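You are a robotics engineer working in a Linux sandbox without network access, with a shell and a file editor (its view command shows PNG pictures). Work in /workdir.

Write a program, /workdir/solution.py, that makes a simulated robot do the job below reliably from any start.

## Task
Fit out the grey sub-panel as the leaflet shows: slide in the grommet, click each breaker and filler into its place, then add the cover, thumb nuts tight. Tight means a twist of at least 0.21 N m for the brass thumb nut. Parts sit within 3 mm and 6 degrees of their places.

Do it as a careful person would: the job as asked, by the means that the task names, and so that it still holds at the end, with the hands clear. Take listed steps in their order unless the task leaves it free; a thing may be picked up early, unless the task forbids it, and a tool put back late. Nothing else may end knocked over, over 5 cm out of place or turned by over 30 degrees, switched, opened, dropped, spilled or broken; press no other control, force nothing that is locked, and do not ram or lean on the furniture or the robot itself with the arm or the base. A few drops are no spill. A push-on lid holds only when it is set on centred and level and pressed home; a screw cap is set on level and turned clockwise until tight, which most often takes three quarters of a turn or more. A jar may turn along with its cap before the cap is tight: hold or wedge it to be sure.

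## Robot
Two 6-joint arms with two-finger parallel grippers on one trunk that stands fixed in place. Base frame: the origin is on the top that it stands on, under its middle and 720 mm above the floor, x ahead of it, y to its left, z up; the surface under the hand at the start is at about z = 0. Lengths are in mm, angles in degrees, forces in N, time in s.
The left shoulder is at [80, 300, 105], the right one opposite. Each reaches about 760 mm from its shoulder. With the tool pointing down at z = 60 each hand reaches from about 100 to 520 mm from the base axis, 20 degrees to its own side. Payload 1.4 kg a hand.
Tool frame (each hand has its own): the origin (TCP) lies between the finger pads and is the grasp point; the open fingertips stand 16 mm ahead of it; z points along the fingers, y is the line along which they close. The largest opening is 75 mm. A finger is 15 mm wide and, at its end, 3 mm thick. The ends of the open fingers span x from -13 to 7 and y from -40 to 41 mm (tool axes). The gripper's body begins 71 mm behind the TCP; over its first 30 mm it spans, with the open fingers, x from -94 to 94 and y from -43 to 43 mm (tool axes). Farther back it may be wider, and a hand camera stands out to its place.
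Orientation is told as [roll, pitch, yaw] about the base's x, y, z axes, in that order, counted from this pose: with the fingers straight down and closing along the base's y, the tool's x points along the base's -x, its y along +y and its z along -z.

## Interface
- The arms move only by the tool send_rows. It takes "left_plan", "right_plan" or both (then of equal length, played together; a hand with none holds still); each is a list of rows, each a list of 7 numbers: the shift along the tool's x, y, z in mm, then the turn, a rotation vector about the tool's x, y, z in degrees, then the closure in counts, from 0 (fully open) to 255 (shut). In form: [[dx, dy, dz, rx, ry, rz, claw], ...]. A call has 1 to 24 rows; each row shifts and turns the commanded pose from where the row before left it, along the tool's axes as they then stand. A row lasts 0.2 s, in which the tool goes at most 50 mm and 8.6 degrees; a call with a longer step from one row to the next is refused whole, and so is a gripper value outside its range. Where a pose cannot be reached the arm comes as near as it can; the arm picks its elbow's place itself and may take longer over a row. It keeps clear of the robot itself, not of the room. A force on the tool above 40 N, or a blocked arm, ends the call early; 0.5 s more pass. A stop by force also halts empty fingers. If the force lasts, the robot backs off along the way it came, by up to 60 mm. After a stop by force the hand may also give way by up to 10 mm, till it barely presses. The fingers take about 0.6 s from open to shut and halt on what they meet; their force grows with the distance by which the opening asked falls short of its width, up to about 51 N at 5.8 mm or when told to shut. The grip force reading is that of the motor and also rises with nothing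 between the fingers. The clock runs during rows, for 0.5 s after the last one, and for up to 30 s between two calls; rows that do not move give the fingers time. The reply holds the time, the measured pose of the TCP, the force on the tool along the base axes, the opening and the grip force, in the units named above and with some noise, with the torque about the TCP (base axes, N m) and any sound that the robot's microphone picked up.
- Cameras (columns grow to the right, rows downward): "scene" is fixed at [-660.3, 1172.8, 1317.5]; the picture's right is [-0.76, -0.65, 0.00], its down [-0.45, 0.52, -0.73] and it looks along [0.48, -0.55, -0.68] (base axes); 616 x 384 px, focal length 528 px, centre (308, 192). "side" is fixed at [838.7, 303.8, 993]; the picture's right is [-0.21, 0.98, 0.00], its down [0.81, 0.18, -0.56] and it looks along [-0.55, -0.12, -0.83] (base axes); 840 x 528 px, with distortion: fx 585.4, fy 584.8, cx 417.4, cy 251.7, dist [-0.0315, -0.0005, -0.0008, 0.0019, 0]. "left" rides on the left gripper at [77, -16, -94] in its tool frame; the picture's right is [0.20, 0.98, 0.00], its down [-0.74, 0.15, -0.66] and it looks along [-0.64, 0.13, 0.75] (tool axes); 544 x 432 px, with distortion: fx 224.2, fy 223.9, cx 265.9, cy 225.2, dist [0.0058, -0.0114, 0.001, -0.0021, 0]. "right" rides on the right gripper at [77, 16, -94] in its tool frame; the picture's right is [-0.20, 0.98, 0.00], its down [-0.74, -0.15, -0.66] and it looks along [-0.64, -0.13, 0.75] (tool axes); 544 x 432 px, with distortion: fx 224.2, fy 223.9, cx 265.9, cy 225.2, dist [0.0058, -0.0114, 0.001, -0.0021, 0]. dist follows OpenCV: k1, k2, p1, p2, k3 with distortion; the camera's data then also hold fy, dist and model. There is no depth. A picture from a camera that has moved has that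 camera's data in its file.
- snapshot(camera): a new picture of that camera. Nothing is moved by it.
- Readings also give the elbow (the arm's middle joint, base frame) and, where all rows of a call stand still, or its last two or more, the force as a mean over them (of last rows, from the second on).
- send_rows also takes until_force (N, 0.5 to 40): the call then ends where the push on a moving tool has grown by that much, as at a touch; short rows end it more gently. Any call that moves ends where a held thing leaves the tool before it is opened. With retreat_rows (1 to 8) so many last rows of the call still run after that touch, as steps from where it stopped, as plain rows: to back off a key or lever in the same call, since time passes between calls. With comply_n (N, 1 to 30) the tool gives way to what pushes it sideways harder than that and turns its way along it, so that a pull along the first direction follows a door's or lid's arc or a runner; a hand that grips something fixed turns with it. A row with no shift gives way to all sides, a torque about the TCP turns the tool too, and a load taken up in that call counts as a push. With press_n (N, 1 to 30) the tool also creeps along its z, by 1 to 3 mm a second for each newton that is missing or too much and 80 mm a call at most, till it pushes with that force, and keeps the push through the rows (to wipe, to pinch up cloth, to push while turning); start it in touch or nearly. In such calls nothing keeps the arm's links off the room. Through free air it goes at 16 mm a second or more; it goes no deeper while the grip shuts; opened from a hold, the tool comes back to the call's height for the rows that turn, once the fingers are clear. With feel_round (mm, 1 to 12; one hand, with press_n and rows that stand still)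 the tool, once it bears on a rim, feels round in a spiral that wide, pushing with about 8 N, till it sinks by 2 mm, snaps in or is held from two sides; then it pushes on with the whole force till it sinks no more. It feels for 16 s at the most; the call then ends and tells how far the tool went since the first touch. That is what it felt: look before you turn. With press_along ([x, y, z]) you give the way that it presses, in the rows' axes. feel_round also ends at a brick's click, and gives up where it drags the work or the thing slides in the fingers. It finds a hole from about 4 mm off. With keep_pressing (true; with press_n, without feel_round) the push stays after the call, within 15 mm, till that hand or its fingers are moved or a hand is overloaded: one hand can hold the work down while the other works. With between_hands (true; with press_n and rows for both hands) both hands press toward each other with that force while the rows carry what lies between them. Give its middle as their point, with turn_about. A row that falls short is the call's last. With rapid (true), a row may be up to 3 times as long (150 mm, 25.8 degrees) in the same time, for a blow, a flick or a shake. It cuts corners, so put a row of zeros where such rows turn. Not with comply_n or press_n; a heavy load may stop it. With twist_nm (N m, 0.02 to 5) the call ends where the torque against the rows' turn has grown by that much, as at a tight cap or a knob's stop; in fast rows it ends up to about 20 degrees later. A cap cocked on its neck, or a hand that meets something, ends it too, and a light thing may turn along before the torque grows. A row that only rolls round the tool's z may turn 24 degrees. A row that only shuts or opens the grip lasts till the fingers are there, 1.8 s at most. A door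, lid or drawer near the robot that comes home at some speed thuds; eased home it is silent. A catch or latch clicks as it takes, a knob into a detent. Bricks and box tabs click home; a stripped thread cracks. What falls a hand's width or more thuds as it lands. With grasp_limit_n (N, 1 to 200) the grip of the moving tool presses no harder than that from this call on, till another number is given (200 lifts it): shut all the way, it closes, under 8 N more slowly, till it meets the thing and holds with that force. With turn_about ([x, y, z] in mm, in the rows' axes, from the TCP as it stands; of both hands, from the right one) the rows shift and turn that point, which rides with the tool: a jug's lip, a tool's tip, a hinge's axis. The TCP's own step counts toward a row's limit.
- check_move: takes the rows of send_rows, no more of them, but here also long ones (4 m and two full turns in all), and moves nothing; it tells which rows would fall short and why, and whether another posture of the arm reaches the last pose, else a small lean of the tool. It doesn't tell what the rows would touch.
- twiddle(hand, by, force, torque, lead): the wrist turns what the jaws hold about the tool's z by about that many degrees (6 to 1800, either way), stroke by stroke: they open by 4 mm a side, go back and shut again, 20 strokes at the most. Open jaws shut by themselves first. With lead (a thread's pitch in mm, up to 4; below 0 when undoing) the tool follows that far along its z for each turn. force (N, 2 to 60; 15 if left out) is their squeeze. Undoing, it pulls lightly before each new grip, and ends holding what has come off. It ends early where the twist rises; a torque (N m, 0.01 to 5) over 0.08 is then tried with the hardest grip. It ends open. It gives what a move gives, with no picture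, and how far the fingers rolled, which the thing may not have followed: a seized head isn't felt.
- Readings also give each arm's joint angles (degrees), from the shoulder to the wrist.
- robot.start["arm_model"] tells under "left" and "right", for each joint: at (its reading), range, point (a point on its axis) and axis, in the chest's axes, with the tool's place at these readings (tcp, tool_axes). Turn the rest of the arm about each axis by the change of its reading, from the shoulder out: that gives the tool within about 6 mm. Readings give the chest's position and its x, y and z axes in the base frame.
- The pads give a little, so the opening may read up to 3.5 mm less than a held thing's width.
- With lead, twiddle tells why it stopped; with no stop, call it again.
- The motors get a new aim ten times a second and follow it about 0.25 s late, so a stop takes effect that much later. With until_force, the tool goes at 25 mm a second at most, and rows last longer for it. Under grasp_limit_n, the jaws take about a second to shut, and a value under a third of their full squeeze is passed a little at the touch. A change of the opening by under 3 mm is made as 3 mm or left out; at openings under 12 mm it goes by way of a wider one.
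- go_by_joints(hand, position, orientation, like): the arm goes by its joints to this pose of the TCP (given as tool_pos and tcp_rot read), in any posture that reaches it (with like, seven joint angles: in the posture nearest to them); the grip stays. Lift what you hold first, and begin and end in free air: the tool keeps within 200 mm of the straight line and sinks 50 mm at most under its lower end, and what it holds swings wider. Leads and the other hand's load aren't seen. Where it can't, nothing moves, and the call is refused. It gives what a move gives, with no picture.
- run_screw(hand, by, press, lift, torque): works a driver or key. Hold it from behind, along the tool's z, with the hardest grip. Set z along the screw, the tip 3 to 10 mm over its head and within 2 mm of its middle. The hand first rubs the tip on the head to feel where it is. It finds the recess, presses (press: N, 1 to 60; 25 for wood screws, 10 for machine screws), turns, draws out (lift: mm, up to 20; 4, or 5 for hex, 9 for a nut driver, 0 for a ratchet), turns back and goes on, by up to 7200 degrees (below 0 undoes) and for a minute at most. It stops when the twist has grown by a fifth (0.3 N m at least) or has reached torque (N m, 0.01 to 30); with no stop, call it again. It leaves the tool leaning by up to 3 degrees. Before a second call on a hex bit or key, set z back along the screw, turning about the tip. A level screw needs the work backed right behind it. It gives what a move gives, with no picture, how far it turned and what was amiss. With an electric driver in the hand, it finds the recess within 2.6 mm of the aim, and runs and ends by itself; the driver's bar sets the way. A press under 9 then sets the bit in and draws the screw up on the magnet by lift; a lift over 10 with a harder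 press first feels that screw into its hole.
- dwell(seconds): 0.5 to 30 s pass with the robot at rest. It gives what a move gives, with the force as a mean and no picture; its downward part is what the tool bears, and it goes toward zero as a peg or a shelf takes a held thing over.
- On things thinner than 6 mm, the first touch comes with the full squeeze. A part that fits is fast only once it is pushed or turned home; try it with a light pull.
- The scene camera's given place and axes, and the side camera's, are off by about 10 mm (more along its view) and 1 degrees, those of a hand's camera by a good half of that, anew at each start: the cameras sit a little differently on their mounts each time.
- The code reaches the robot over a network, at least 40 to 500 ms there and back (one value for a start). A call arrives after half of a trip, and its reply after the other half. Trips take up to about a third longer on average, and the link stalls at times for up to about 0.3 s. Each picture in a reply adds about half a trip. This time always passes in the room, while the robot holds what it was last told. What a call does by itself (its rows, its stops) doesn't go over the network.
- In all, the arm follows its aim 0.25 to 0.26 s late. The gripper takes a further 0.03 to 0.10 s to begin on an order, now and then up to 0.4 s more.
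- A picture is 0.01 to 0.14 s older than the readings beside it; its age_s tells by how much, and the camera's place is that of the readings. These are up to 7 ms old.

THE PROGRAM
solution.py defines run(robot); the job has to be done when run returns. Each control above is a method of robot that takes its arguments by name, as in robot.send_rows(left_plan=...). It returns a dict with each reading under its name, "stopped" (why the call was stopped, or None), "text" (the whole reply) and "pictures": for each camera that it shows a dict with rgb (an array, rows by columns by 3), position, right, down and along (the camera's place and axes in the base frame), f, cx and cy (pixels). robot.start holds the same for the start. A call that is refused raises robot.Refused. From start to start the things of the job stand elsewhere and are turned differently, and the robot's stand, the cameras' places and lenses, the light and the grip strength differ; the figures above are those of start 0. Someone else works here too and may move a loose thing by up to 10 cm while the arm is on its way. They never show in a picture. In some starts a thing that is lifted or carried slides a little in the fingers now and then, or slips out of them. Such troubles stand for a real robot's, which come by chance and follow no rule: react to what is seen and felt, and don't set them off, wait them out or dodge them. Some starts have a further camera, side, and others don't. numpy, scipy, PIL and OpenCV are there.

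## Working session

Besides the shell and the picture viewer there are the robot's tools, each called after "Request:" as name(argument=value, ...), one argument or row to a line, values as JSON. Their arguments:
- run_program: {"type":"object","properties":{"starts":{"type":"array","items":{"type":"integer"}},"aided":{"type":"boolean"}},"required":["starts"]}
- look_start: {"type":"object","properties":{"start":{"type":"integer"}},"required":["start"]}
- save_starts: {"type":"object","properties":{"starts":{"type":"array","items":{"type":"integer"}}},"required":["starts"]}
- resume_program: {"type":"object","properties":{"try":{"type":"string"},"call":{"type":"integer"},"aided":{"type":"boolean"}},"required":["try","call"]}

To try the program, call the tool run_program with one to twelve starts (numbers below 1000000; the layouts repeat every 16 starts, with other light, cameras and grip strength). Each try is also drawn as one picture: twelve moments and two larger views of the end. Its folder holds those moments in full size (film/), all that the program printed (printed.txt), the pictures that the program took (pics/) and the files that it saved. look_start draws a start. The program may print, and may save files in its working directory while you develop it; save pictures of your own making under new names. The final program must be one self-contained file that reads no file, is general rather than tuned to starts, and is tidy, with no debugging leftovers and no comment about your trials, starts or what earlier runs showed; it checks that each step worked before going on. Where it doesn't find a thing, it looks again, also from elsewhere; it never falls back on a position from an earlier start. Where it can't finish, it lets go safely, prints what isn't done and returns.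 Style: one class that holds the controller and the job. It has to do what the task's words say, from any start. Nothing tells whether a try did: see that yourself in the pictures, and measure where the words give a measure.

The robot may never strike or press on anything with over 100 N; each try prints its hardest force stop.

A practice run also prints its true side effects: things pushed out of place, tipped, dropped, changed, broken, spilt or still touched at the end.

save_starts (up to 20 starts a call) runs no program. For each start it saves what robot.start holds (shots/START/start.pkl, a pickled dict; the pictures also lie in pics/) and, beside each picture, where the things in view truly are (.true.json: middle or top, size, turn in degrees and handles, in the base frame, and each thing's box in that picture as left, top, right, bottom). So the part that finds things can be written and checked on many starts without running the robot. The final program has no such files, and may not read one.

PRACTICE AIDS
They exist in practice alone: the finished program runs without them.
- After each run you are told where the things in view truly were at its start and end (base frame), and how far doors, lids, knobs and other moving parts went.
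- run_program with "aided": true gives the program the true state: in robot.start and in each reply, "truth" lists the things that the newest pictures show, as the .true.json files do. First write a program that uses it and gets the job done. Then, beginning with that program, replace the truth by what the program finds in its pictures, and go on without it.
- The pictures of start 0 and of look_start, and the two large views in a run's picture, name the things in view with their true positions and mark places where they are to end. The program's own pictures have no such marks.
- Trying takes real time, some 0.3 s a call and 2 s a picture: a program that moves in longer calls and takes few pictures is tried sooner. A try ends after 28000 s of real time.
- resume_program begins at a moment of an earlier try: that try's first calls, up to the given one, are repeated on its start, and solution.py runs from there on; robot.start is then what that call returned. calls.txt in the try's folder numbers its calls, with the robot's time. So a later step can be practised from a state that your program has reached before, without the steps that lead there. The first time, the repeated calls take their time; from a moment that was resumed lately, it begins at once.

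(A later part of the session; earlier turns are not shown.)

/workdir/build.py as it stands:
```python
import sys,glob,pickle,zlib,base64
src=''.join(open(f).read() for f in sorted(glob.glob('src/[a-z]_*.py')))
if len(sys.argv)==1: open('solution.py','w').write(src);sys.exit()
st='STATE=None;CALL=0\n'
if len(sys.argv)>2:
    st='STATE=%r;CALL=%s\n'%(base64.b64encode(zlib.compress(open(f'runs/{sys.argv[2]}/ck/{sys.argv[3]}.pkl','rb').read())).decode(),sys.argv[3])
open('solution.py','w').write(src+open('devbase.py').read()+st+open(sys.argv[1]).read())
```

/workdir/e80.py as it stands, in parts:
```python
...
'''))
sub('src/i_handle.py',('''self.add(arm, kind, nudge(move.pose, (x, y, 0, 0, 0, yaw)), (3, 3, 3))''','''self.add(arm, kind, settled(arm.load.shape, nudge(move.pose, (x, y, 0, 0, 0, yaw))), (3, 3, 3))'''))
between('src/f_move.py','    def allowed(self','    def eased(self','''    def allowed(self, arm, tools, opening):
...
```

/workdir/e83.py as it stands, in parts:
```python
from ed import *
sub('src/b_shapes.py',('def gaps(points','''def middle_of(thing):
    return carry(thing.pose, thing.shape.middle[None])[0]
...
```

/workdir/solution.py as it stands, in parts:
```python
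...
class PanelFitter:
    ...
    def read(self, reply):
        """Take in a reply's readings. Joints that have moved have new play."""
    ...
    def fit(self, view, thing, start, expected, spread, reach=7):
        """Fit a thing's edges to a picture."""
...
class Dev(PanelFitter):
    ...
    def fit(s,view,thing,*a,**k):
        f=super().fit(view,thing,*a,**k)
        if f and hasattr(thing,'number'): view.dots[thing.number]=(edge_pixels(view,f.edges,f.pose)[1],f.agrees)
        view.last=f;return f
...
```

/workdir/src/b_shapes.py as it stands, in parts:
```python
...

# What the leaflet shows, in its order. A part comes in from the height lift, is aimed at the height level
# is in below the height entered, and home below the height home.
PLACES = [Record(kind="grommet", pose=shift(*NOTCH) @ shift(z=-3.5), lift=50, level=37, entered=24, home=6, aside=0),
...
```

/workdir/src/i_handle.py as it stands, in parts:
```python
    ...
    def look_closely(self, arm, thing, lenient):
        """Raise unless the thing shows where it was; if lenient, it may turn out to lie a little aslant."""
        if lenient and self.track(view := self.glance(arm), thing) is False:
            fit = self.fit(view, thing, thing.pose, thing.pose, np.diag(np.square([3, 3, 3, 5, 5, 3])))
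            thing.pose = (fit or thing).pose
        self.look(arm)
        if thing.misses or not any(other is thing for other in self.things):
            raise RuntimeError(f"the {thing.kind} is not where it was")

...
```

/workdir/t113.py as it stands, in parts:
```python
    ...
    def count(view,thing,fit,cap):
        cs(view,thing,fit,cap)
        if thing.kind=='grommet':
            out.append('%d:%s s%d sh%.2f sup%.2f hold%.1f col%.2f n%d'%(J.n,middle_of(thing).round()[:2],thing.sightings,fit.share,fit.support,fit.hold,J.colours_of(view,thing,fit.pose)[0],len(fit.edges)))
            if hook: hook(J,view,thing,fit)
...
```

Request:
run_program(
  starts=[4000,4001,4002,4003,4005,4007,4008,4010,4012,4013,4014,4015],
)

```text
start 4000: the program ran to its end; ended at 1942 s after 1087 calls; force stops 0; side effects: none; picture: runs/052_start4000/film.png
truly, at the start (base frame, mm): black cable grommet middle [161.0, 609.0, 17.0], turned 90.0 degrees; grey panel cover middle [289.0, 421.0, 13.0], turned 7.0 degrees; green double breaker middle [449.0, 169.0, 25.0], turned -121.0 degrees; yellow single breaker middle [396.0, -35.0, 12.0], turned 110.0 degrees; blue single breaker middle [514.0, -158.0, 12.0], turned 167.0 degrees; yellow single breaker middle [127.0, -11.0, 12.0], turned 150.0 degrees; white blank filler middle [133.0, -126.0, 12.0], turned 40.0 degrees; blue single breaker middle [400.0, -186.0, 12.0], turned 41.0 degrees; white blank filler middle [286.0, -271.0, 12.0], turned -174.0 degrees; yellow single breaker middle [276.0, -114.0, 12.0], turned 156.0 degrees; blue single breaker middle [115.0, 126.0, 12.0], turned 104.0 degrees; red double breaker middle [234.0, -368.0, 25.0], turned 114.0 degrees; brass thumb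 nut middle [536.0, 489.0, 9.0], turned -58.0 degrees; brass thumb nut middle [509.0, 405.0, 9.0], turned -110.0 degrees; leaflet middle [609.0, 141.0, 133.0], turned -91.0 degrees
truly, at the end (base frame, mm): black cable grommet middle [188.0, 140.0, 39.0], turned -90.0 degrees; grey panel cover middle [294.0, 141.0, 69.0], turned -90.0 degrees; green double breaker middle [340.0, 191.0, 45.0], turned -90.0 degrees; yellow single breaker middle [340.0, 103.0, 46.0], turned -90.0 degrees; blue single breaker middle [339.0, 128.0, 46.0], turned -90.0 degrees; yellow single breaker middle [250.0, 154.0, 45.0], turned -90.0 degrees; white blank filler middle [340.0, 77.0, 42.0], turned -90.0 degrees; blue single breaker middle [250.0, 204.0, 45.0], turned 90.0 degrees; white blank filler middle [250.0, 179.0, 42.0], turned -90.0 degrees; yellow single breaker middle [340.0, 153.0, 45.0], turned -90.0 degrees; blue single breaker middle [250.0, 128.0, 45.0], turned -90.0 degrees; red double breaker middle [249.0, 89.0, 45.0], turned -90.0 degrees; brass thumb nut middle [295.0, 37.0, 68.0], turned -169.0 degrees; brass thumb nut middle [295.0, 243.0, 68.0], turned 162.0 degrees; handle dome middle [245.0, -805.0, 16.0], turned -90.0 degrees
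463 Trouble: the blue has slipped out of the fingers.
598 Trouble: the yellow has slipped out of the fingers.
803 Trouble: the cover has slipped out of the fingers.
A nut is tight, at 0.36 N m.
A nut is tight, at 0.40 N m.
done 14 calls 1087 cpu 74 MB 249

start 4001: the program ran to its end; ended at 2041 s after 1042 calls; force stops 0; side effects: none; picture: runs/052_start4001/film.png
truly, at the start (base frame, mm): black cable grommet middle [187.0, -5.0, 17.0], turned 16.0 degrees; grey panel cover middle [364.0, 133.0, 13.0], turned 0.0 degrees; green double breaker middle [109.0, -474.0, 25.0], turned -87.0 degrees; yellow single breaker middle [180.0, -615.0, 12.0], turned -44.0 degrees; blue single breaker middle [530.0, -519.0, 12.0], turned -75.0 degrees; yellow single breaker middle [463.0, -88.0, 12.0], turned -42.0 degrees; white blank filler middle [389.0, -442.0, 12.0], turned 29.0 degrees; blue single breaker middle [288.0, -458.0, 12.0], turned 59.0 degrees; white blank filler middle [457.0, -632.0, 12.0], turned -178.0 degrees; yellow single breaker middle [186.0, -356.0, 12.0], turned 137.0 degrees; blue single breaker middle [386.0, -352.0, 12.0], turned -81.0 degrees; red double breaker middle [480.0, -357.0, 25.0], turned 85.0 degrees; brass thumb nut middle [369.0, -17.0, 9.0], turned 24.0 degrees; brass thumb nut middle [189.0, 302.0, 9.0], turned -76.0 degrees
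truly, at the end (base frame, mm): black cable grommet middle [188.0, -160.0, 39.0], turned 90.0 degrees; grey panel cover middle [296.0, -159.0, 69.0], turned 90.0 degrees; green double breaker middle [340.0, -109.0, 45.0], turned -91.0 degrees; yellow single breaker middle [340.0, -198.0, 45.0], turned 90.0 degrees; blue single breaker middle [250.0, -172.0, 45.0], turned -90.0 degrees; yellow single breaker middle [251.0, -147.0, 45.0], turned 89.0 degrees; white blank filler middle [340.0, -223.0, 41.0], turned 90.0 degrees; blue single breaker middle [340.0, -173.0, 45.0], turned -90.0 degrees; white blank filler middle [250.0, -121.0, 41.0], turned -90.0 degrees; yellow single breaker middle [340.0, -147.0, 45.0], turned 90.0 degrees; blue single breaker middle [250.0, -95.0, 45.0], turned -91.0 degrees; red double breaker middle [250.0, -211.0, 46.0], turned 90.0 degrees; brass thumb nut middle [295.0, -57.0, 68.0], turned -34.0 degrees; brass thumb nut middle [295.0, -263.0, 68.0], turned -51.0 degrees
A nut is tight, at 0.43 N m.
A nut is tight, at 0.45 N m.
done 14 calls 1042 cpu 74 MB 268

start 4002: the program ran to its end; ended at 1864 s after 951 calls; force stops 0; side effects: none; picture: runs/052_start4002/film.png
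truly, at the start (base frame, mm): black cable grommet middle [421.0, 754.0, 17.0], turned -121.0 degrees; grey panel cover middle [134.0, 620.0, 13.0], turned 146.0 degrees; green double breaker middle [229.0, 152.0, 25.0], turned 119.0 degrees; yellow single breaker middle [431.0, 102.0, 12.0], turned -65.0 degrees; blue single breaker middle [374.0, 201.0, 31.0], turned 91.0 degrees; yellow single breaker middle [76.0, -84.0, 12.0], turned -23.0 degrees; white blank filler middle [216.0, 56.0, 12.0], turned -43.0 degrees; blue single breaker middle [341.0, 83.0, 12.0], turned 80.0 degrees; white blank filler middle [212.0, -45.0, 12.0], turned -93.0 degrees; yellow single breaker middle [297.0, -57.0, 12.0], turned -154.0 degrees; blue single breaker middle [419.0, -21.0, 12.0], turned 111.0 degrees; red double breaker middle [-3.0, 150.0, 25.0], turned 131.0 degrees; brass thumb nut middle [333.0, 799.0, 9.0], turned -54.0 degrees; brass thumb nut middle [259.0, 855.0, 9.0], turned 177.0 degrees; leaflet middle [604.0, 241.0, 133.0], turned -89.0 degrees; handle dome middle [330.0, -605.0, 16.0], turned -90.0 degrees
truly, at the end (base frame, mm): black cable grommet middle [188.0, 340.0, 39.0], turned -90.0 degrees; grey panel cover middle [294.0, 340.0, 69.0], turned 90.0 degrees; green double breaker middle [340.0, 391.0, 45.0], turned -90.0 degrees; yellow single breaker middle [340.0, 302.0, 45.0], turned -90.0 degrees; blue single breaker middle [340.0, 328.0, 45.0], turned 90.0 degrees; yellow single breaker middle [250.0, 354.0, 45.0], turned -90.0 degrees; white blank filler middle [340.0, 277.0, 41.0], turned -89.0 degrees; blue single breaker middle [250.0, 404.0, 45.0], turned -90.0 degrees; white blank filler middle [250.0, 379.0, 41.0], turned 90.0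 degrees; yellow single breaker middle [340.0, 353.0, 45.0], turned -90.0 degrees; blue single breaker middle [250.0, 328.0, 45.0], turned 90.0 degrees; red double breaker middle [250.0, 289.0, 45.0], turned 90.0 degrees; brass thumb nut middle [295.0, 443.0, 68.0], turned -158.0 degrees; brass thumb nut middle [295.0, 237.0, 68.0], turned -159.0 degrees; handle dome middle [245.0, -605.0, 16.0], turned -90.0 degrees; handle dome middle [330.0, -605.0, 16.0], turned -90.0 degrees
254 Trouble: the yellow is not where it was.
A nut is tight, at 0.41 N m.
A nut is tight, at 0.36 N m.
done 14 calls 951 cpu 80 MB 229

start 4003: the program ran to its end; ended at 1848 s after 972 calls; force stops 0; side effects: none; picture: runs/052_start4003/film.png
truly, at the start (base frame, mm): black cable grommet middle [71.0, 500.0, 17.0], turned -76.0 degrees; grey panel cover middle [351.0, 455.0, 13.0], turned -11.0 degrees; green double breaker middle [247.0, -83.0, 25.0], turned 15.0 degrees; yellow single breaker middle [289.0, -191.0, 12.0], turned 12.0 degrees; blue single breaker middle [187.0, -307.0, 12.0], turned -158.0 degrees; yellow single breaker middle [451.0, -290.0, 12.0], turned 143.0 degrees; white blank filler middle [465.0, 98.0, 12.0], turned -106.0 degrees; blue single breaker middle [298.0, -313.0, 12.0], turned -170.0 degrees; white blank filler middle [385.0, -149.0, 12.0], turned 147.0 degrees; yellow single breaker middle [436.0, 12.0, 12.0], turned -88.0 degrees; blue single breaker middle [135.0, -168.0, 12.0], turned 21.0 degrees; red double breaker middle [124.0, -59.0, 25.0], turned 56.0 degrees; brass thumb nut middle [331.0, 655.0, 9.0], turned 93.0 degrees; brass thumb nut middle [153.0, 611.0, 9.0], turned -64.0 degrees; leaflet middle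 [619.0, 126.0, 133.0], turned -91.0 degrees
truly, at the end (base frame, mm): black cable grommet middle [189.0, 140.0, 39.0], turned 90.0 degrees; grey panel cover middle [295.0, 140.0, 69.0], turned -90.0 degrees; green double breaker middle [340.0, 191.0, 45.0], turned 90.0 degrees; yellow single breaker middle [340.0, 153.0, 45.0], turned 90.0 degrees; blue single breaker middle [250.0, 204.0, 45.0], turned -90.0 degrees; yellow single breaker middle [250.0, 153.0, 45.0], turned -90.0 degrees; white blank filler middle [340.0, 77.0, 42.0], turned 90.0 degrees; blue single breaker middle [250.0, 128.0, 45.0], turned -90.0 degrees; white blank filler middle [250.0, 178.0, 41.0], turned -90.0 degrees; yellow single breaker middle [340.0, 102.0, 45.0], turned -90.0 degrees; blue single breaker middle [340.0, 128.0, 45.0], turned -90.0 degrees; red double breaker middle [250.0, 90.0, 45.0], turned -90.0 degrees; brass thumb nut middle [295.0, 37.0, 68.0], turned -19.0 degrees; brass thumb nut middle [295.0, 243.0, 68.0], turned -39.0 degrees; handle dome middle [245.0, -805.0, 16.0], turned -90.0 degrees
A nut is tight, at 0.36 N m.
A nut is tight, at 0.43 N m.
done 14 calls 972 cpu 64 MB 252

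start 4005: the program ran to its end; ended at 2016 s after 956 calls; force stops 0; side effects: none; picture: runs/052_start4005/film.png
truly, at the start (base frame, mm): black cable grommet middle [299.0, 269.0, 17.0], turned -88.0 degrees; grey panel cover middle [327.0, 62.0, 13.0], turned 2.0 degrees; green double breaker middle [337.0, -738.0, 25.0], turned 72.0 degrees; yellow single breaker middle [388.0, -548.0, 12.0], turned -89.0 degrees; blue single breaker middle [42.0, -512.0, 12.0], turned -136.0 degrees; yellow single breaker middle [218.0, -535.0, 12.0], turned -130.0 degrees; white blank filler middle [393.0, -432.0, 12.0], turned 103.0 degrees; blue single breaker middle [200.0, -768.0, 12.0], turned 130.0 degrees; white blank filler middle [194.0, -631.0, 12.0], turned -95.0 degrees; yellow single breaker middle [327.0, -645.0, 12.0], turned 150.0 degrees; blue single breaker middle [168.0, -404.0, 12.0], turned 5.0 degrees; red double breaker middle [517.0, -550.0, 25.0], turned -38.0 degrees; brass thumb nut middle [104.0, -76.0, 9.0], turned -25.0 degrees; brass thumb nut middle [463.0, 238.0, 9.0], turned -66.0 degrees; leaflet middle [620.0, -271.0, 133.0], turned -89.0 degrees
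truly, at the end (base frame, mm): black cable grommet middle [189.0, -260.0, 39.0], turned -90.0 degrees; grey panel cover middle [294.0, -261.0, 69.0], turned 90.0 degrees; green double breaker middle [340.0, -209.0, 45.0], turned 90.0 degrees; yellow single breaker middle [250.0, -247.0, 45.0], turned 90.0 degrees; blue single breaker middle [250.0, -273.0, 45.0], turned 90.0 degrees; yellow single breaker middle [340.0, -247.0, 45.0], turned 90.0 degrees; white blank filler middle [250.0, -221.0, 42.0], turned -90.0 degrees; blue single breaker middle [340.0, -273.0, 45.0], turned 90.0 degrees; white blank filler middle [340.0, -323.0, 42.0], turned 90.0 degrees; yellow single breaker middle [340.0, -298.0, 45.0], turned 90.0 degrees; blue single breaker middle [250.0, -196.0, 45.0], turned -90.0 degrees; red double breaker middle [250.0, -311.0, 45.0], turned 90.0 degrees; brass thumb nut middle [295.0, -157.0, 68.0], turned -139.0 degrees; brass thumb nut middle [295.0, -363.0, 68.0], turned 78.0 degrees
388 Trouble: the fingers do not get to the blue.
A nut is tight, at 0.37 N m.
A nut is tight, at 0.42 N m.
done 14 calls 956 cpu 64 MB 288

start 4007: the program ran to its end; ended at 1977 s after 1052 calls; force stops 0; side effects: none; picture: runs/052_start4007/film.png
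truly, at the start (base frame, mm): black cable grommet middle [127.0, 450.0, 17.0], turned -139.0 degrees; grey panel cover middle [355.0, 440.0, 13.0], turned -5.0 degrees; green double breaker middle [432.0, -201.0, 25.0], turned 170.0 degrees; yellow single breaker middle [16.0, -118.0, 12.0], turned -34.0 degrees; blue single breaker middle [107.0, 118.0, 12.0], turned 25.0 degrees; yellow single breaker middle [108.0, -70.0, 12.0], turned 9.0 degrees; white blank filler middle [265.0, -84.0, 12.0], turned -1.0 degrees; blue single breaker middle [161.0, -313.0, 12.0], turned 2.0 degrees; white blank filler middle [398.0, -315.0, 12.0], turned 5.0 degrees; yellow single breaker middle [232.0, -188.0, 12.0], turned 28.0 degrees; blue single breaker middle [437.0, 104.0, 12.0], turned 98.0 degrees; red double breaker middle [437.0, -29.0, 25.0], turned -150.0 degrees; brass thumb nut middle [277.0, 636.0, 9.0], turned -167.0 degrees; brass thumb nut middle [341.0, 731.0, 9.0], turned -138.0 degrees; leaflet middle [609.0, 172.0, 133.0], turned -92.0 degrees
truly, at the end (base frame, mm): black cable grommet middle [188.0, 140.0, 39.0], turned 90.0 degrees; grey panel cover middle [294.0, 141.0, 69.0], turned -90.0 degrees; green double breaker middle [340.0, 191.0, 45.0], turned -90.0 degrees; yellow single breaker middle [250.0, 153.0, 45.0], turned -90.0 degrees; blue single breaker middle [339.0, 128.0, 45.0], turned -90.0 degrees; yellow single breaker middle [340.0, 153.0, 45.0], turned 90.0 degrees; white blank filler middle [340.0, 76.0, 41.0], turned -90.0 degrees; blue single breaker middle [250.0, 128.0, 45.0], turned -90.0 degrees; white blank filler middle [250.0, 178.0, 41.0], turned -90.0 degrees; yellow single breaker middle [339.0, 102.0, 45.0],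 turned 90.0 degrees; blue single breaker middle [250.0, 204.0, 45.0], turned -90.0 degrees; red double breaker middle [250.0, 89.0, 45.0], turned -89.0 degrees; brass thumb nut middle [295.0, 243.0, 68.0], turned -145.0 degrees; brass thumb nut middle [295.0, 37.0, 68.0], turned -96.0 degrees; handle dome middle [245.0, -805.0, 16.0], turned -90.0 degrees
370 Trouble: the yellow has slipped out of the fingers.
A nut is tight, at 0.41 N m.
A nut is tight, at 0.38 N m.
done 14 calls 1052 cpu 85 MB 491

start 4008: the program ran to its end; ended at 2075 s after 1075 calls; force stops 0; side effects: none; picture: runs/052_start4008/film.png
truly, at the start (base frame, mm): black cable grommet middle [372.0, 644.0, 17.0], turned -40.0 degrees; grey panel cover middle [276.0, 457.0, 13.0], turned 8.0 degrees; green double breaker middle [434.0, -149.0, 25.0], turned -1.0 degrees; yellow single breaker middle [143.0, -212.0, 12.0], turned -162.0 degrees; blue single breaker middle [311.0, -106.0, 12.0], turned -47.0 degrees; yellow single breaker middle [466.0, 106.0, 12.0], turned -172.0 degrees; white blank filler middle [108.0, -77.0, 12.0], turned 122.0 degrees; blue single breaker middle [442.0, -360.0, 12.0], turned -58.0 degrees; white blank filler middle [261.0, -207.0, 12.0], turned -51.0 degrees; yellow single breaker middle [333.0, -346.0, 12.0], turned -133.0 degrees; blue single breaker middle [126.0, 38.0, 12.0], turned -85.0 degrees; red double breaker middle [424.0, -43.0, 25.0], turned -29.0 degrees; brass thumb nut middle [470.0, 292.0, 9.0], turned 173.0 degrees; brass thumb nut middle [118.0, 635.0, 9.0], turned -27.0 degrees; leaflet middle [619.0, 140.0, 133.0], turned -90.0 degrees
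truly, at the end (base frame, mm): black cable grommet middle [188.0, 140.0, 39.0], turned 90.0 degrees; grey panel cover middle [294.0, 141.0, 69.0], turned -90.0 degrees; green double breaker middle [340.0, 191.0, 45.0], turned -90.0 degrees; yellow single breaker middle [250.0, 154.0, 45.0], turned -90.0 degrees; blue single breaker middle [340.0, 128.0, 45.0], turned -90.0 degrees; yellow single breaker middle [340.0, 102.0, 45.0], turned -90.0 degrees; white blank filler middle [250.0, 179.0, 41.0], turned -90.0 degrees; blue single breaker middle [250.0, 128.0, 46.0], turned -90.0 degrees; white blank filler middle [340.0, 77.0, 41.0], turned 90.0 degrees; yellow single breaker middle [340.0, 153.0, 45.0], turned 89.0 degrees; blue single breaker middle [250.0, 204.0, 45.0], turned -90.0 degrees; red double breaker middle [250.0, 89.0, 45.0], turned -90.0 degrees; brass thumb nut middle [295.0, 243.0, 68.0], turned -23.0 degrees; brass thumb nut middle [295.0, 37.0, 68.0], turned -16.0 degrees; handle dome middle [245.0, -805.0, 16.0], turned -90.0 degrees
629 Trouble: the fingers do not get to the yellow.
819 Trouble: the red is not where it was.
A nut is tight, at 0.37 N m.
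A nut is tight, at 0.40 N m.
done 14 calls 1075 cpu 85 MB 289

start 4010: the program ran to its end; ended at 2167 s after 1030 calls; force stops 0; side effects: none; picture: runs/052_start4010/film.png
truly, at the start (base frame, mm): black cable grommet middle [111.0, 674.0, 17.0], turned -161.0 degrees; grey panel cover middle [317.0, 635.0, 13.0], turned 167.0 degrees; green double breaker middle [360.0, 105.0, 25.0], turned 168.0 degrees; yellow single breaker middle [353.0, -38.0, 12.0], turned 11.0 degrees; blue single breaker middle [516.0, 51.0, 12.0], turned -166.0 degrees; yellow single breaker middle [271.0, 127.0, 12.0], turned -105.0 degrees; white blank filler middle [456.0, 222.0, 12.0], turned -44.0 degrees; blue single breaker middle [155.0, -17.0, 12.0], turned -30.0 degrees; white blank filler middle [287.0, -131.0, 12.0], turned 5.0 degrees; yellow single breaker middle [468.0, -47.0, 12.0], turned -123.0 degrees; blue single breaker middle [462.0, 355.0, 12.0], turned -157.0 degrees; red double breaker middle [108.0, 144.0, 25.0], turned -127.0 degrees; brass thumb nut middle [270.0, 821.0, 9.0], turned -59.0 degrees; brass thumb nut middle [99.0, 556.0, 9.0], turned 116.0 degrees; leaflet middle [619.0, 340.0, 133.0], turned -90.0 degrees; handle dome middle [330.0, -605.0, 16.0], turned -90.0 degrees
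truly, at the end (base frame, mm): black cable grommet middle [188.0, 340.0, 39.0], turned -90.0 degrees; grey panel cover middle [296.0, 339.0, 69.0], turned -90.0 degrees; green double breaker middle [340.0, 391.0, 45.0], turned 90.0 degrees; yellow single breaker middle [250.0, 354.0, 45.0], turned 90.0 degrees; blue single breaker middle [340.0, 328.0, 45.0], turned 90.0 degrees; yellow single breaker middle [340.0, 353.0, 45.0], turned 90.0 degrees; white blank filler middle [250.0, 379.0, 42.0], turned -90.0 degrees; blue single breaker middle [250.0, 405.0, 46.0], turned -90.0 degrees; white blank filler middle [340.0, 276.0, 41.0], turned 90.0 degrees; yellow single breaker middle [340.0, 303.0, 46.0], turned -90.0 degrees; blue single breaker middle [250.0, 329.0, 45.0], turned -90.0 degrees; red double breaker middle [250.0, 289.0, 45.0], turned -90.0 degrees; brass thumb nut middle [295.0, 237.0, 68.0], turned -104.0 degrees; brass thumb nut middle [295.0, 443.0, 68.0], turned -59.0 degrees; handle dome middle [245.0, -605.0, 16.0], turned -90.0 degrees; handle dome middle [330.0, -605.0, 16.0], turned -90.0 degrees
157 Trouble: the green has slipped out of the fingers.
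167 Trouble: the green is not where it was.
292 Trouble: the fingers do not hold the blue as they should.
708 Trouble: the fingers do not get to the red.
A nut is tight, at 0.41 N m.
A nut is tight, at 0.44 N m.
done 14 calls 1030 cpu 80 MB 301

start 4012: the program ran to its end; ended at 2044 s after 1095 calls; force stops 1, the hardest at 44 N; side effects: none; picture: runs/052_start4012/film.png
truly, at the start (base frame, mm): black cable grommet middle [305.0, 291.0, 17.0], turned -27.0 degrees; grey panel cover middle [314.0, 120.0, 13.0], turned 6.0 degrees; green double breaker middle [508.0, -537.0, 25.0], turned -59.0 degrees; yellow single breaker middle [171.0, -493.0, 12.0], turned -23.0 degrees; blue single breaker middle [298.0, -481.0, 12.0], turned 175.0 degrees; yellow single breaker middle [128.0, -117.0, 12.0], turned 128.0 degrees; white blank filler middle [254.0, -376.0, 12.0], turned -81.0 degrees; blue single breaker middle [139.0, -623.0, 12.0], turned -24.0 degrees; white blank filler middle [296.0, -569.0, 12.0], turned -178.0 degrees; yellow single breaker middle [149.0, -210.0, 12.0], turned 81.0 degrees; blue single breaker middle [461.0, -303.0, 12.0], turned 20.0 degrees; red double breaker middle [421.0, -437.0, 25.0], turned -144.0 degrees; brass thumb nut middle [294.0, 376.0, 9.0], turned -40.0 degrees; brass thumb nut middle [487.0, 341.0, 9.0], turned -35.0 degrees; leaflet middle [619.0, -160.0, 133.0], turned -90.0 degrees
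truly, at the end (base frame, mm): black cable grommet middle [189.0, -160.0, 39.0], turned -90.0 degrees; grey panel cover middle [296.0, -160.0, 69.0], turned 90.0 degrees; green double breaker middle [340.0, -109.0, 45.0], turned -90.0 degrees; yellow single breaker middle [340.0, -147.0, 45.0], turned 89.0 degrees; blue single breaker middle [340.0, -172.0, 45.0], turned 90.0 degrees; yellow single breaker middle [340.0, -197.0, 45.0], turned -90.0 degrees; white blank filler middle [340.0, -223.0, 41.0], turned 90.0 degrees; blue single breaker middle [250.0, -173.0, 45.0], turned 90.0 degrees; white blank filler middle [250.0, -122.0, 41.0], turned -90.0 degrees; yellow single breaker middle [250.0, -147.0, 45.0], turned -91.0 degrees; blue single breaker middle [250.0, -96.0, 45.0], turned -90.0 degrees; red double breaker middle [250.0, -211.0, 45.0], turned 90.0 degrees; brass thumb nut middle [295.0, -57.0, 68.0], turned 10.0 degrees; brass thumb nut middle [295.0, -263.0, 68.0], turned -72.0 degrees
850 Trouble: the nut has slipped out of the fingers.
A nut is tight, at 0.38 N m.
A nut is tight, at 0.38 N m.
done 14 calls 1095 cpu 87 MB 442

start 4013: the program ran to its end; ended at 1825 s after 988 calls; force stops 0; side effects: none; picture: runs/052_start4013/film.png
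truly, at the start (base frame, mm): black cable grommet middle [319.0, 695.0, 17.0], turned 154.0 degrees; grey panel cover middle [310.0, 425.0, 13.0], turned 0.0 degrees; green double breaker middle [105.0, 99.0, 25.0], turned -110.0 degrees; yellow single breaker middle [340.0, -197.0, 12.0], turned 162.0 degrees; blue single breaker middle [466.0, 107.0, 12.0], turned -2.0 degrees; yellow single breaker middle [171.0, -93.0, 12.0], turned -127.0 degrees; white blank filler middle [374.0, -301.0, 12.0], turned -68.0 degrees; blue single breaker middle [238.0, -362.0, 12.0], turned -155.0 degrees; white blank filler middle [352.0, -67.0, 12.0], turned 2.0 degrees; yellow single breaker middle [66.0, -146.0, 12.0], turned 23.0 degrees; blue single breaker middle [461.0, -60.0, 12.0], turned -121.0 degrees; red double breaker middle [462.0, -198.0, 25.0], turned -45.0 degrees; brass thumb nut middle [385.0, 284.0, 9.0], turned -85.0 degrees; brass thumb nut middle [406.0, 591.0, 9.0], turned -64.0 degrees; leaflet middle [620.0, 136.0, 133.0], turned -90.0 degrees
truly, at the end (base frame, mm): black cable grommet middle [188.0, 140.0, 39.0], turned 90.0 degrees; grey panel cover middle [295.0, 141.0, 69.0], turned -90.0 degrees; green double breaker middle [340.0, 191.0, 46.0], turned -90.0 degrees; yellow single breaker middle [340.0, 153.0, 45.0], turned -90.0 degrees; blue single breaker middle [250.0, 128.0, 45.0], turned -90.0 degrees; yellow single breaker middle [340.0, 102.0, 45.0], turned -90.0 degrees; white blank filler middle [250.0, 178.0, 41.0], turned -90.0 degrees; blue single breaker middle [250.0, 204.0, 45.0], turned -89.0 degrees; white blank filler middle [340.0, 76.0, 41.0], turned 90.0 degrees; yellow single breaker middle [250.0, 153.0, 45.0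], turned -90.0 degrees; blue single breaker middle [340.0, 127.0, 45.0], turned -90.0 degrees; red double breaker middle [250.0, 89.0, 45.0], turned 90.0 degrees; brass thumb nut middle [295.0, 243.0, 68.0], turned -123.0 degrees; brass thumb nut middle [295.0, 37.0, 68.0], turned 131.0 degrees; handle dome middle [245.0, -805.0, 16.0], turned -90.0 degrees
A nut is tight, at 0.36 N m.
872 Trouble: the nut is not where it was.
A nut is tight, at 0.37 N m.
done 14 calls 988 cpu 72 MB 465

start 4014: the program ran to its end; ended at 1992 s after 1057 calls; force stops 0; side effects: none; picture: runs/052_start4014/film.png
truly, at the start (base frame, mm): black cable grommet middle [503.0, 632.0, 17.0], turned -11.0 degrees; grey panel cover middle [274.0, 449.0, 13.0], turned -170.0 degrees; green double breaker middle [471.0, -51.0, 25.0], turned -10.0 degrees; yellow single breaker middle [355.0, -71.0, 12.0], turned 89.0 degrees; blue single breaker middle [141.0, 53.0, 12.0], turned 31.0 degrees; yellow single breaker middle [470.0, -157.0, 12.0], turned -173.0 degrees; white blank filler middle [380.0, -183.0, 12.0], turned 92.0 degrees; blue single breaker middle [133.0, -89.0, 12.0], turned -145.0 degrees; white blank filler middle [211.0, -337.0, 12.0], turned 126.0 degrees; yellow single breaker middle [455.0, 78.0, 12.0], turned -67.0 degrees; blue single breaker middle [430.0, -305.0, 12.0], turned -165.0 degrees; red double breaker middle [283.0, -190.0, 25.0], turned 123.0 degrees; brass thumb nut middle [563.0, 502.0, 9.0], turned 156.0 degrees; brass thumb nut middle [340.0, 624.0, 9.0], turned -61.0 degrees; leaflet middle [621.0, 142.0, 133.0], turned -90.0 degrees
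truly, at the end (base frame, mm): black cable grommet middle [188.0, 141.0, 39.0], turned -90.0 degrees; grey panel cover middle [296.0, 141.0, 69.0], turned 90.0 degrees; green double breaker middle [340.0, 191.0, 45.0], turned 90.0 degrees; yellow single breaker middle [340.0, 103.0, 45.0], turned -90.0 degrees; blue single breaker middle [250.0, 128.0, 45.0], turned 90.0 degrees; yellow single breaker middle [250.0, 154.0, 45.0], turned -90.0 degrees; white blank filler middle [340.0, 77.0, 42.0], turned -90.0 degrees; blue single breaker middle [250.0, 204.0, 45.0], turned -90.0 degrees; white blank filler middle [250.0, 179.0, 41.0], turned -90.0 degrees; yellow single breaker middle [340.0, 153.0, 45.0], turned -90.0 degrees; blue single breaker middle [340.0, 128.0, 45.0], turned -90.0 degrees; red double breaker middle [250.0, 90.0, 45.0], turned -90.0 degrees; brass thumb nut middle [295.0, 37.0, 68.0], turned -121.0 degrees; brass thumb nut middle [295.0, 243.0, 68.0], turned -171.0 degrees; handle dome middle [245.0, -805.0, 16.0], turned -90.0 degrees
643 Trouble: the blue has slipped out of the fingers.
720 Trouble: the red has slipped out of the fingers.
757 Trouble: the red has slipped out of the fingers.
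A nut is tight, at 0.37 N m.
A nut is tight, at 0.45 N m.
done 14 calls 1057 cpu 84 MB 283

start 4015: the program ran to its end; ended at 2349 s after 1239 calls; force stops 2, the hardest at 43 N; side effects: none; picture: runs/052_start4015/film.png
truly, at the start (base frame, mm): black cable grommet middle [110.0, 515.0, 17.0], turned 114.0 degrees; grey panel cover middle [457.0, 546.0, 13.0], turned -1.0 degrees; green double breaker middle [307.0, -175.0, 25.0], turned -179.0 degrees; yellow single breaker middle [409.0, -108.0, 12.0], turned 18.0 degrees; blue single breaker middle [189.0, -374.0, 12.0], turned -177.0 degrees; yellow single breaker middle [227.0, -278.0, 12.0], turned 33.0 degrees; white blank filler middle [46.0, -112.0, 12.0], turned 148.0 degrees; blue single breaker middle [334.0, -282.0, 12.0], turned -147.0 degrees; white blank filler middle [75.0, 103.0, 12.0], turned -130.0 degrees; yellow single breaker middle [450.0, 25.0, 12.0], turned -111.0 degrees; blue single breaker middle [506.0, -141.0, 12.0], turned 139.0 degrees; red double breaker middle [303.0, -74.0, 25.0], turned -143.0 degrees; brass thumb nut middle [53.0, 508.0, 9.0], turned -83.0 degrees; brass thumb nut middle [267.0, 667.0, 9.0], turned -94.0 degrees; leaflet middle [622.0, 150.0, 133.0], turned -90.0 degrees
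truly, at the end (base frame, mm): black cable grommet middle [188.0, 140.0, 39.0], turned -90.0 degrees; grey panel cover middle [295.0, 139.0, 69.0], turned -90.0 degrees; green double breaker middle [340.0, 191.0, 45.0], turned 90.0 degrees; yellow single breaker middle [340.0, 154.0, 45.0], turned -90.0 degrees; blue single breaker middle [250.0, 204.0, 45.0], turned -90.0 degrees; yellow single breaker middle [250.0, 154.0, 46.0], turned -90.0 degrees; white blank filler middle [340.0, 76.0, 41.0], turned -90.0 degrees; blue single breaker middle [250.0, 128.0, 45.0], turned -90.0 degrees; white blank filler middle [250.0, 179.0, 42.0], turned 90.0 degrees; yellow single breaker middle [339.0, 102.0, 45.0], turned -91.0 degrees; blue single breaker middle [339.0, 127.0, 45.0], turned -90.0 degrees; red double breaker middle [250.0, 89.0, 45.0], turned -90.0 degrees; brass thumb nut middle [295.0, 243.0, 68.0], turned 99.0 degrees; brass thumb nut middle [295.0, 37.0, 68.0], turned 112.0 degrees; handle dome middle [245.0, -805.0, 16.0], turned -90.0 degrees
161 Trouble: the green has slipped out of the fingers.
584 Trouble: the white is not where it was.
793 Trouble: the red has slipped out of the fingers.
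A nut is tight, at 0.37 N m.
983 Trouble: the nut is not where it was.
A nut is tight, at 0.38 N m.
done 14 calls 1239 cpu 141 MB 484
```

```bash
cd /workdir; ls runs | grep ^052; for s in 4012 4015; do echo == $s; grep -n -i "stopped\|blocked\|above 40\|force" runs/052_start$s/log.txt | grep -v "until_force\|press_n" | cut -c1-330 | head; done; echo; grep -h "PLACED" runs/052_*/log.txt | grep -v "True$" | cut -c1-200; grep -h -c "PLACED" runs/052_*/log.txt | tr '\n' ' '
```

```text
052_start4000
052_start4001
052_start4002
052_start4003
052_start4005
052_start4007
052_start4008
052_start4010
052_start4012
052_start4013
052_start4014
052_start4015
== 4012
1307:  #850 r 5  t1502 F[0.7, 0.4, -1.0] M[0.04, -0.07, 0.01] w0.0 stopped in row 5 (right hand): the held thing left the tool; the commanded pose is now the measured one
1451:  #954 r 24 {'twist_nm': 0.2} t1744 F[-1.3, 0.3, 1.3] M[0.05, -0.06, -0.04] w26.1 stopped in row 14 (right hand): the torque grew by the amount asked; the commanded pose is now the measured one
1624:  #1082 r 8 {'twist_nm': 0.2} t2025 F[-0.7, -0.7, -0.2] M[0.05, 0.1, 0.0] w26.1 stopped in row 5 (right hand): the torque grew by the amount asked; the commanded pose is now the measured one
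== 4015
73:  #73 l 21  t203 F[0.3, 0.6, -0.2] M[-0.01, 0.0, -0.01] w75.1 stopped in row 21 (left hand): the arm was blocked; the commanded pose is now the measured one
75:  #75 l 10  t207 F[0.1, -0.1, 0.3] M[0.0, -0.01, 0.01] w75.1 stopped in row 10 (left hand): the arm was blocked; the commanded pose is now the measured one
184:  #161 r 24  t401 F[0.7, -1.1, 1.0] M[0.02, 0.03, 0.05] w0.0 stopped in row 16 (right hand): the held thing left the tool; the commanded pose is now the measured one
640:  #456 l 6  t942 F[-0.3, 0.6, 0.3] M[-0.01, -0.04, 0.03] w75.1 stopped in row 6 (left hand): the arm was blocked; the commanded pose is now the measured one
1165:  #793 r 24  t1530 F[2.5, 2.0, 0.2] M[-0.02, 0.03, 0.06] w0.0 stopped in row 5 (right hand): the held thing left the tool; the commanded pose is now the measured one
1418:  #968 l 24 {'twist_nm': 0.2} t1899 F[2.3, 0.9, -0.1] M[-0.22, -0.03, -0.05] w26.5 stopped in row 11 (left hand): the torque grew by the amount asked; the commanded pose is now the measured one
1747:  #1226 l 8 {'twist_nm': 0.2} t2327 F[-0.7, 1.1, 0.2] M[0.21, 0.17, -0.07] w26.2 stopped in row 6 (left hand): the torque grew by the amount asked; the commanded pose is now the measured one

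14 14 14 14 14 14 14 14 14 14 14 14 
```

View /workdir/runs/052_start4015/film.png

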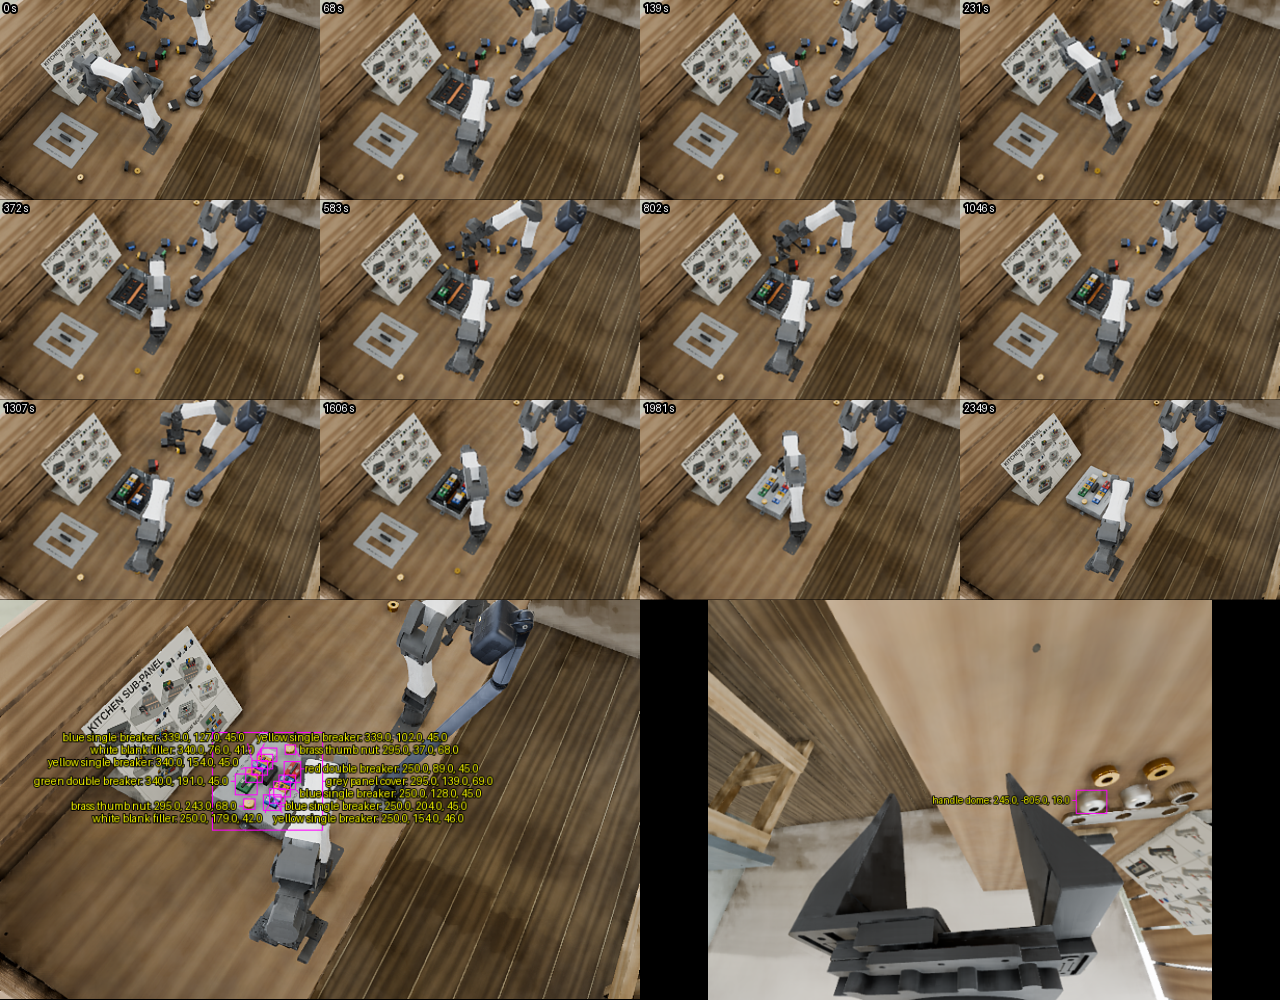

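```bash
cd /workdir; grep -h -o "stopped in row [0-9]* ([a-z]* hand): [^;]*" runs/052_*/log.txt | sed 's/.*hand): //; s/[0-9.]\+/N/g' | sort | uniq -c; for s in 4012 4015; do echo == $s; grep -n "stopped" runs/052_start$s/log.txt | grep -v "blocked\|left the tool\|torque grew" | cut -c1-260; done; echo; for s in 4005 4008 4010; do echo == $s; grep -B14 "ERR the fingers do not get" runs/052_start$s/log.txt | cut -c1-170; done
```

```text
      3 the arm was blocked
      2 the force on the tool changed by as much as was asked
      3 the force on the tool passed its limit at N N (the readings are from after the stop)
     11 the held thing left the tool
     24 the torque grew by the amount asked
== 4012
539:  #371 r 3 {'until_force': 8} t698 F[-0.3, -0.2, 3.7] M[-0.04, 0.19, 0.01] w57.3 stopped in row 3 (right hand): the force on the tool passed its limit at 44 N (the readings are from after the stop); the commanded pose is now the measured one
== 4015
459:  #342 l 3 {'until_force': 8} t747 F[0.2, 0.1, 0.6] M[0.05, 0.14, -0.02] w57.5 heard: snap stopped in row 3 (left hand): the force on the tool passed its limit at 42 N (the readings are from after the stop); the commanded pose is now the measured one
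1055:  #725 l 3 {'until_force': 8} t1410 F[-1.2, 0.4, 2.0] M[0.07, 0.23, -0.04] w57.5 heard: snap stopped in row 2 (left hand): the force on the tool passed its limit at 43 N (the readings are from after the stop); the commanded pose is now the measured one

== 4005
  #381 look r blu19:0.70/0.7
  #382 r 2  t805 F[0.1, 0.2, 0.8] M[-0.04, -0.01, -0.04] w75.0 
     miss [-0.5  0.8 -0.8  0.2  0.3 -0. ]
  #383 r 5 {'until_force': 20} t807 F[0.6, -0.1, 0.2] M[-0.01, -0.04, 0.02] w75.0 right hand out of reach, approached as far as the arm can: row 4 (row 4: the arm would m
     miss [-0.5 -0.5  3.4 -0.   0.1  0.1]
  #384 look r blu19:0.62/0.9
  #385 r 2  t809 F[-0.1, -0.2, 0.6] M[0.0, 0.01, -0.03] w75.0 right hand out of reach, approached as far as the arm can: row 1 (row 1: the arm would meet the robot's body
     miss [-0.6 -0.4  6.4  0.   0.1  0.1]
  #386 r 2  t810 F[-0.8, -1.0, -0.1] M[0.03, -0.01, -0.02] w75.0 right hand out of reach, approached as far as the arm can: row 1 (row 1: the arm would meet the robot's b
     miss [-0.6 -0.4  6.4  0.   0.1  0.1]
  #387 r 2  t811 F[0.0, -0.1, 0.1] M[0.01, 0.01, 0.0] w75.0 right hand out of reach, approached as far as the arm can: row 1 (row 1: the arm would meet the robot's body; 
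     miss [-0.4 -0.7  5.4  0.   0.1  0.1]
  #388 r 2  t812 F[0.2, 0.2, 0.1] M[-0.03, 0.02, 0.01] w75.0 right hand out of reach, approached as far as the arm can: row 1 (row 1: the arm would meet the robot's body;
     miss [-0.4 -0.7  5.4  0.   0.1  0.1]
ERR the fingers do not get to the blue 
== 4008
  #622 look l yel23:0.78/0.9
  #623 l 2  t1160 F[0.2, 0.9, -0.3] M[0.03, -0.01, 0.01] w75.2 
     miss [ 0.5  0.7 -0.5  0.2 -0.1  0.2]
  #624 l 5 {'until_force': 20} t1162 F[1.1, 3.4, 1.7] M[-0.02, 0.14, -0.11] w74.8 
     miss [ 6.1  2.   6.   0.4 -0.8  0.7]
  #625 look l yel23:0.67/1.0
  #626 l 2  t1163 F[1.0, 3.7, 2.8] M[-0.04, 0.16, -0.11] w74.8 left hand out of reach, approached as far as the arm can: row 1 (row 1: the arm would meet the robot's body
     miss [ 5.   3.8  8.2  0.3 -0.8  0.6]
  #627 l 2  t1164 F[0.6, 2.2, 2.9] M[-0.03, 0.17, -0.12] w74.8 left hand out of reach, approached as far as the arm can: row 1 (row 1: the arm would meet the robot's body
     miss [ 5.   3.8  8.2  0.3 -0.8  0.6]
  #628 l 2  t1165 F[0.8, 2.7, 2.1] M[-0.06, 0.14, -0.09] w74.8 left hand out of reach, approached as far as the arm can: row 1 (row 1: the arm would meet the robot's body
     miss [ 5.   3.8  8.2  0.3 -0.8  0.6]
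  #629 l 2  t1166 F[0.8, 3.0, 2.6] M[-0.03, 0.17, -0.1] w74.8 left hand out of reach, approached as far as the arm can: row 1 (row 1: the arm would meet the robot's body;
     miss [ 5.   3.8  8.2  0.3 -0.8  0.6]
ERR the fingers do not get to the yellow 
== 4010
  #701 look l red31:0.94/2.4
  #702 l 2  t1424 F[0.0, 0.4, 0.9] M[0.0, -0.01, 0.0] w75.1 
     miss [-0.6  0.1  0.3 -0.3 -0.1  0. ]
  #703 l 5 {'until_force': 20} t1426 F[0.4, 0.0, 0.4] M[-0.02, -0.01, -0.01] w75.1 left hand out of reach, approached as far as the arm can: row 4 (row 4: the arm would m
     miss [-0.4  1.8  6.7 -0.1  0.3 -0.1]
  #704 look l red31:0.86/1.9
  #705 l 2  t1428 F[0.2, 0.5, 0.8] M[0.02, -0.05, -0.02] w75.1 left hand out of reach, approached as far as the arm can: row 1 (row 1: the arm would meet the robot's body
     miss [ 0.   3.   9.6  0.   0.3 -0.1]
  #706 l 2  t1428 F[0.2, -0.4, 1.1] M[-0.02, 0.0, -0.03] w75.1 left hand out of reach, approached as far as the arm can: row 1 (row 1: the arm would meet the robot's body
     miss [-0.5  1.8  5.4  0.   0.3 -0.1]
  #707 l 2  t1430 F[0.6, -0.4, 0.5] M[-0.02, 0.03, -0.02] w75.1 left hand out of reach, approached as far as the arm can: row 1 (row 1: the arm would meet the robot's bod
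     miss [-0.5  1.8  5.4  0.   0.3 -0.1]
  #708 l 2  t1430 F[0.4, -0.2, 0.8] M[-0.02, 0.04, -0.03] w75.1 left hand out of reach, approached as far as the arm can: row 1 (row 1: the arm would meet the robot's bod
     miss [-0.5  1.8  5.4  0.1  0.4 -0.1]
ERR the fingers do not get to the red 
```

```bash
cd /workdir; python3 - <<'E'
def sub(f,a,b):
    s=open(f).read();assert s.count(a)==1,(f,a,s.count(a));open(f,'w').write(s.replace(a,b))
sub('src/i_handle.py','''            thing.pose = (fit or thing).pose
''','''            thing.pose = fit.pose if fit else thing.pose
''')
sub('src/b_shapes.py','is aimed at the height level\n','is aimed at the height level,\n')
E
python3 build.py; cp solution.py old/final_d.py; rm -rf old/src_final_d; cp -r src old/src_final_d; wc -l solution.py; python3 -m pyflakes solution.py 2>/dev/null; python3 -c "import solution; print('imports')"; grep -n "open(\|pickle\|truth\|log(" solution.py | grep -v np.log; grep -n "#" solution.py | cut -c1-170; awk 'length>140' solution.py | wc -l; ls -d runs/*start50[0-9][0-9] 2>/dev/null
```

```text
2213 solution.py
imports
15:BATCH = 40000  # So many pairs of a point or ray and a box are worked out at once.
69:# The arms: six turning joints, each after a fixed step from the one before.
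78:# An arm's errors, by their spread: for each joint an offset, a gain, a sag under the hand's weight
79:# and play; then the shift of the hand on the wrist, and the shift and turn of its camera.
85:TRUNK_ERRORS = np.array([4, 0.15, 1.2])  # Its height, roll and pitch over the table.
123:# The hands, told for the right one; the left one is its mirror image in y.
160:# Colours come in clouds: brightness against the table's (as a logarithm), redness, greenness, and their spreads.
175:# The things are made of boxes. Each material has its clouds and its usual colour on a top and on a side.
296:# The ways in which each kind can rest, and whether they are usual.
303:# Left leaning like this, a thing rights itself; so the hand need not lean as far to turn it over.
395:# What the leaflet shows, in its order. A part comes in from the height lift, is aimed at the height level,
396:# is in below the height entered, and home below the height home.
485:# Pictures are read as brightness, red against blue and green against both.
713:# The robot's own mast and the feet of its arms.
721:# A thing that has fallen may lie anyhow, on anything. It is sought in many pictures at once.
896:    # What is known of the arms and the things: one Kalman filter.
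1007:    # Looking.
1262:    # Moving.
1487:    # Planning which hand takes a thing how, and where it is set down on the way.
1656:    # Finding the things.
1835:    # Taking and leaving things.
1961:    # The job.
0
```

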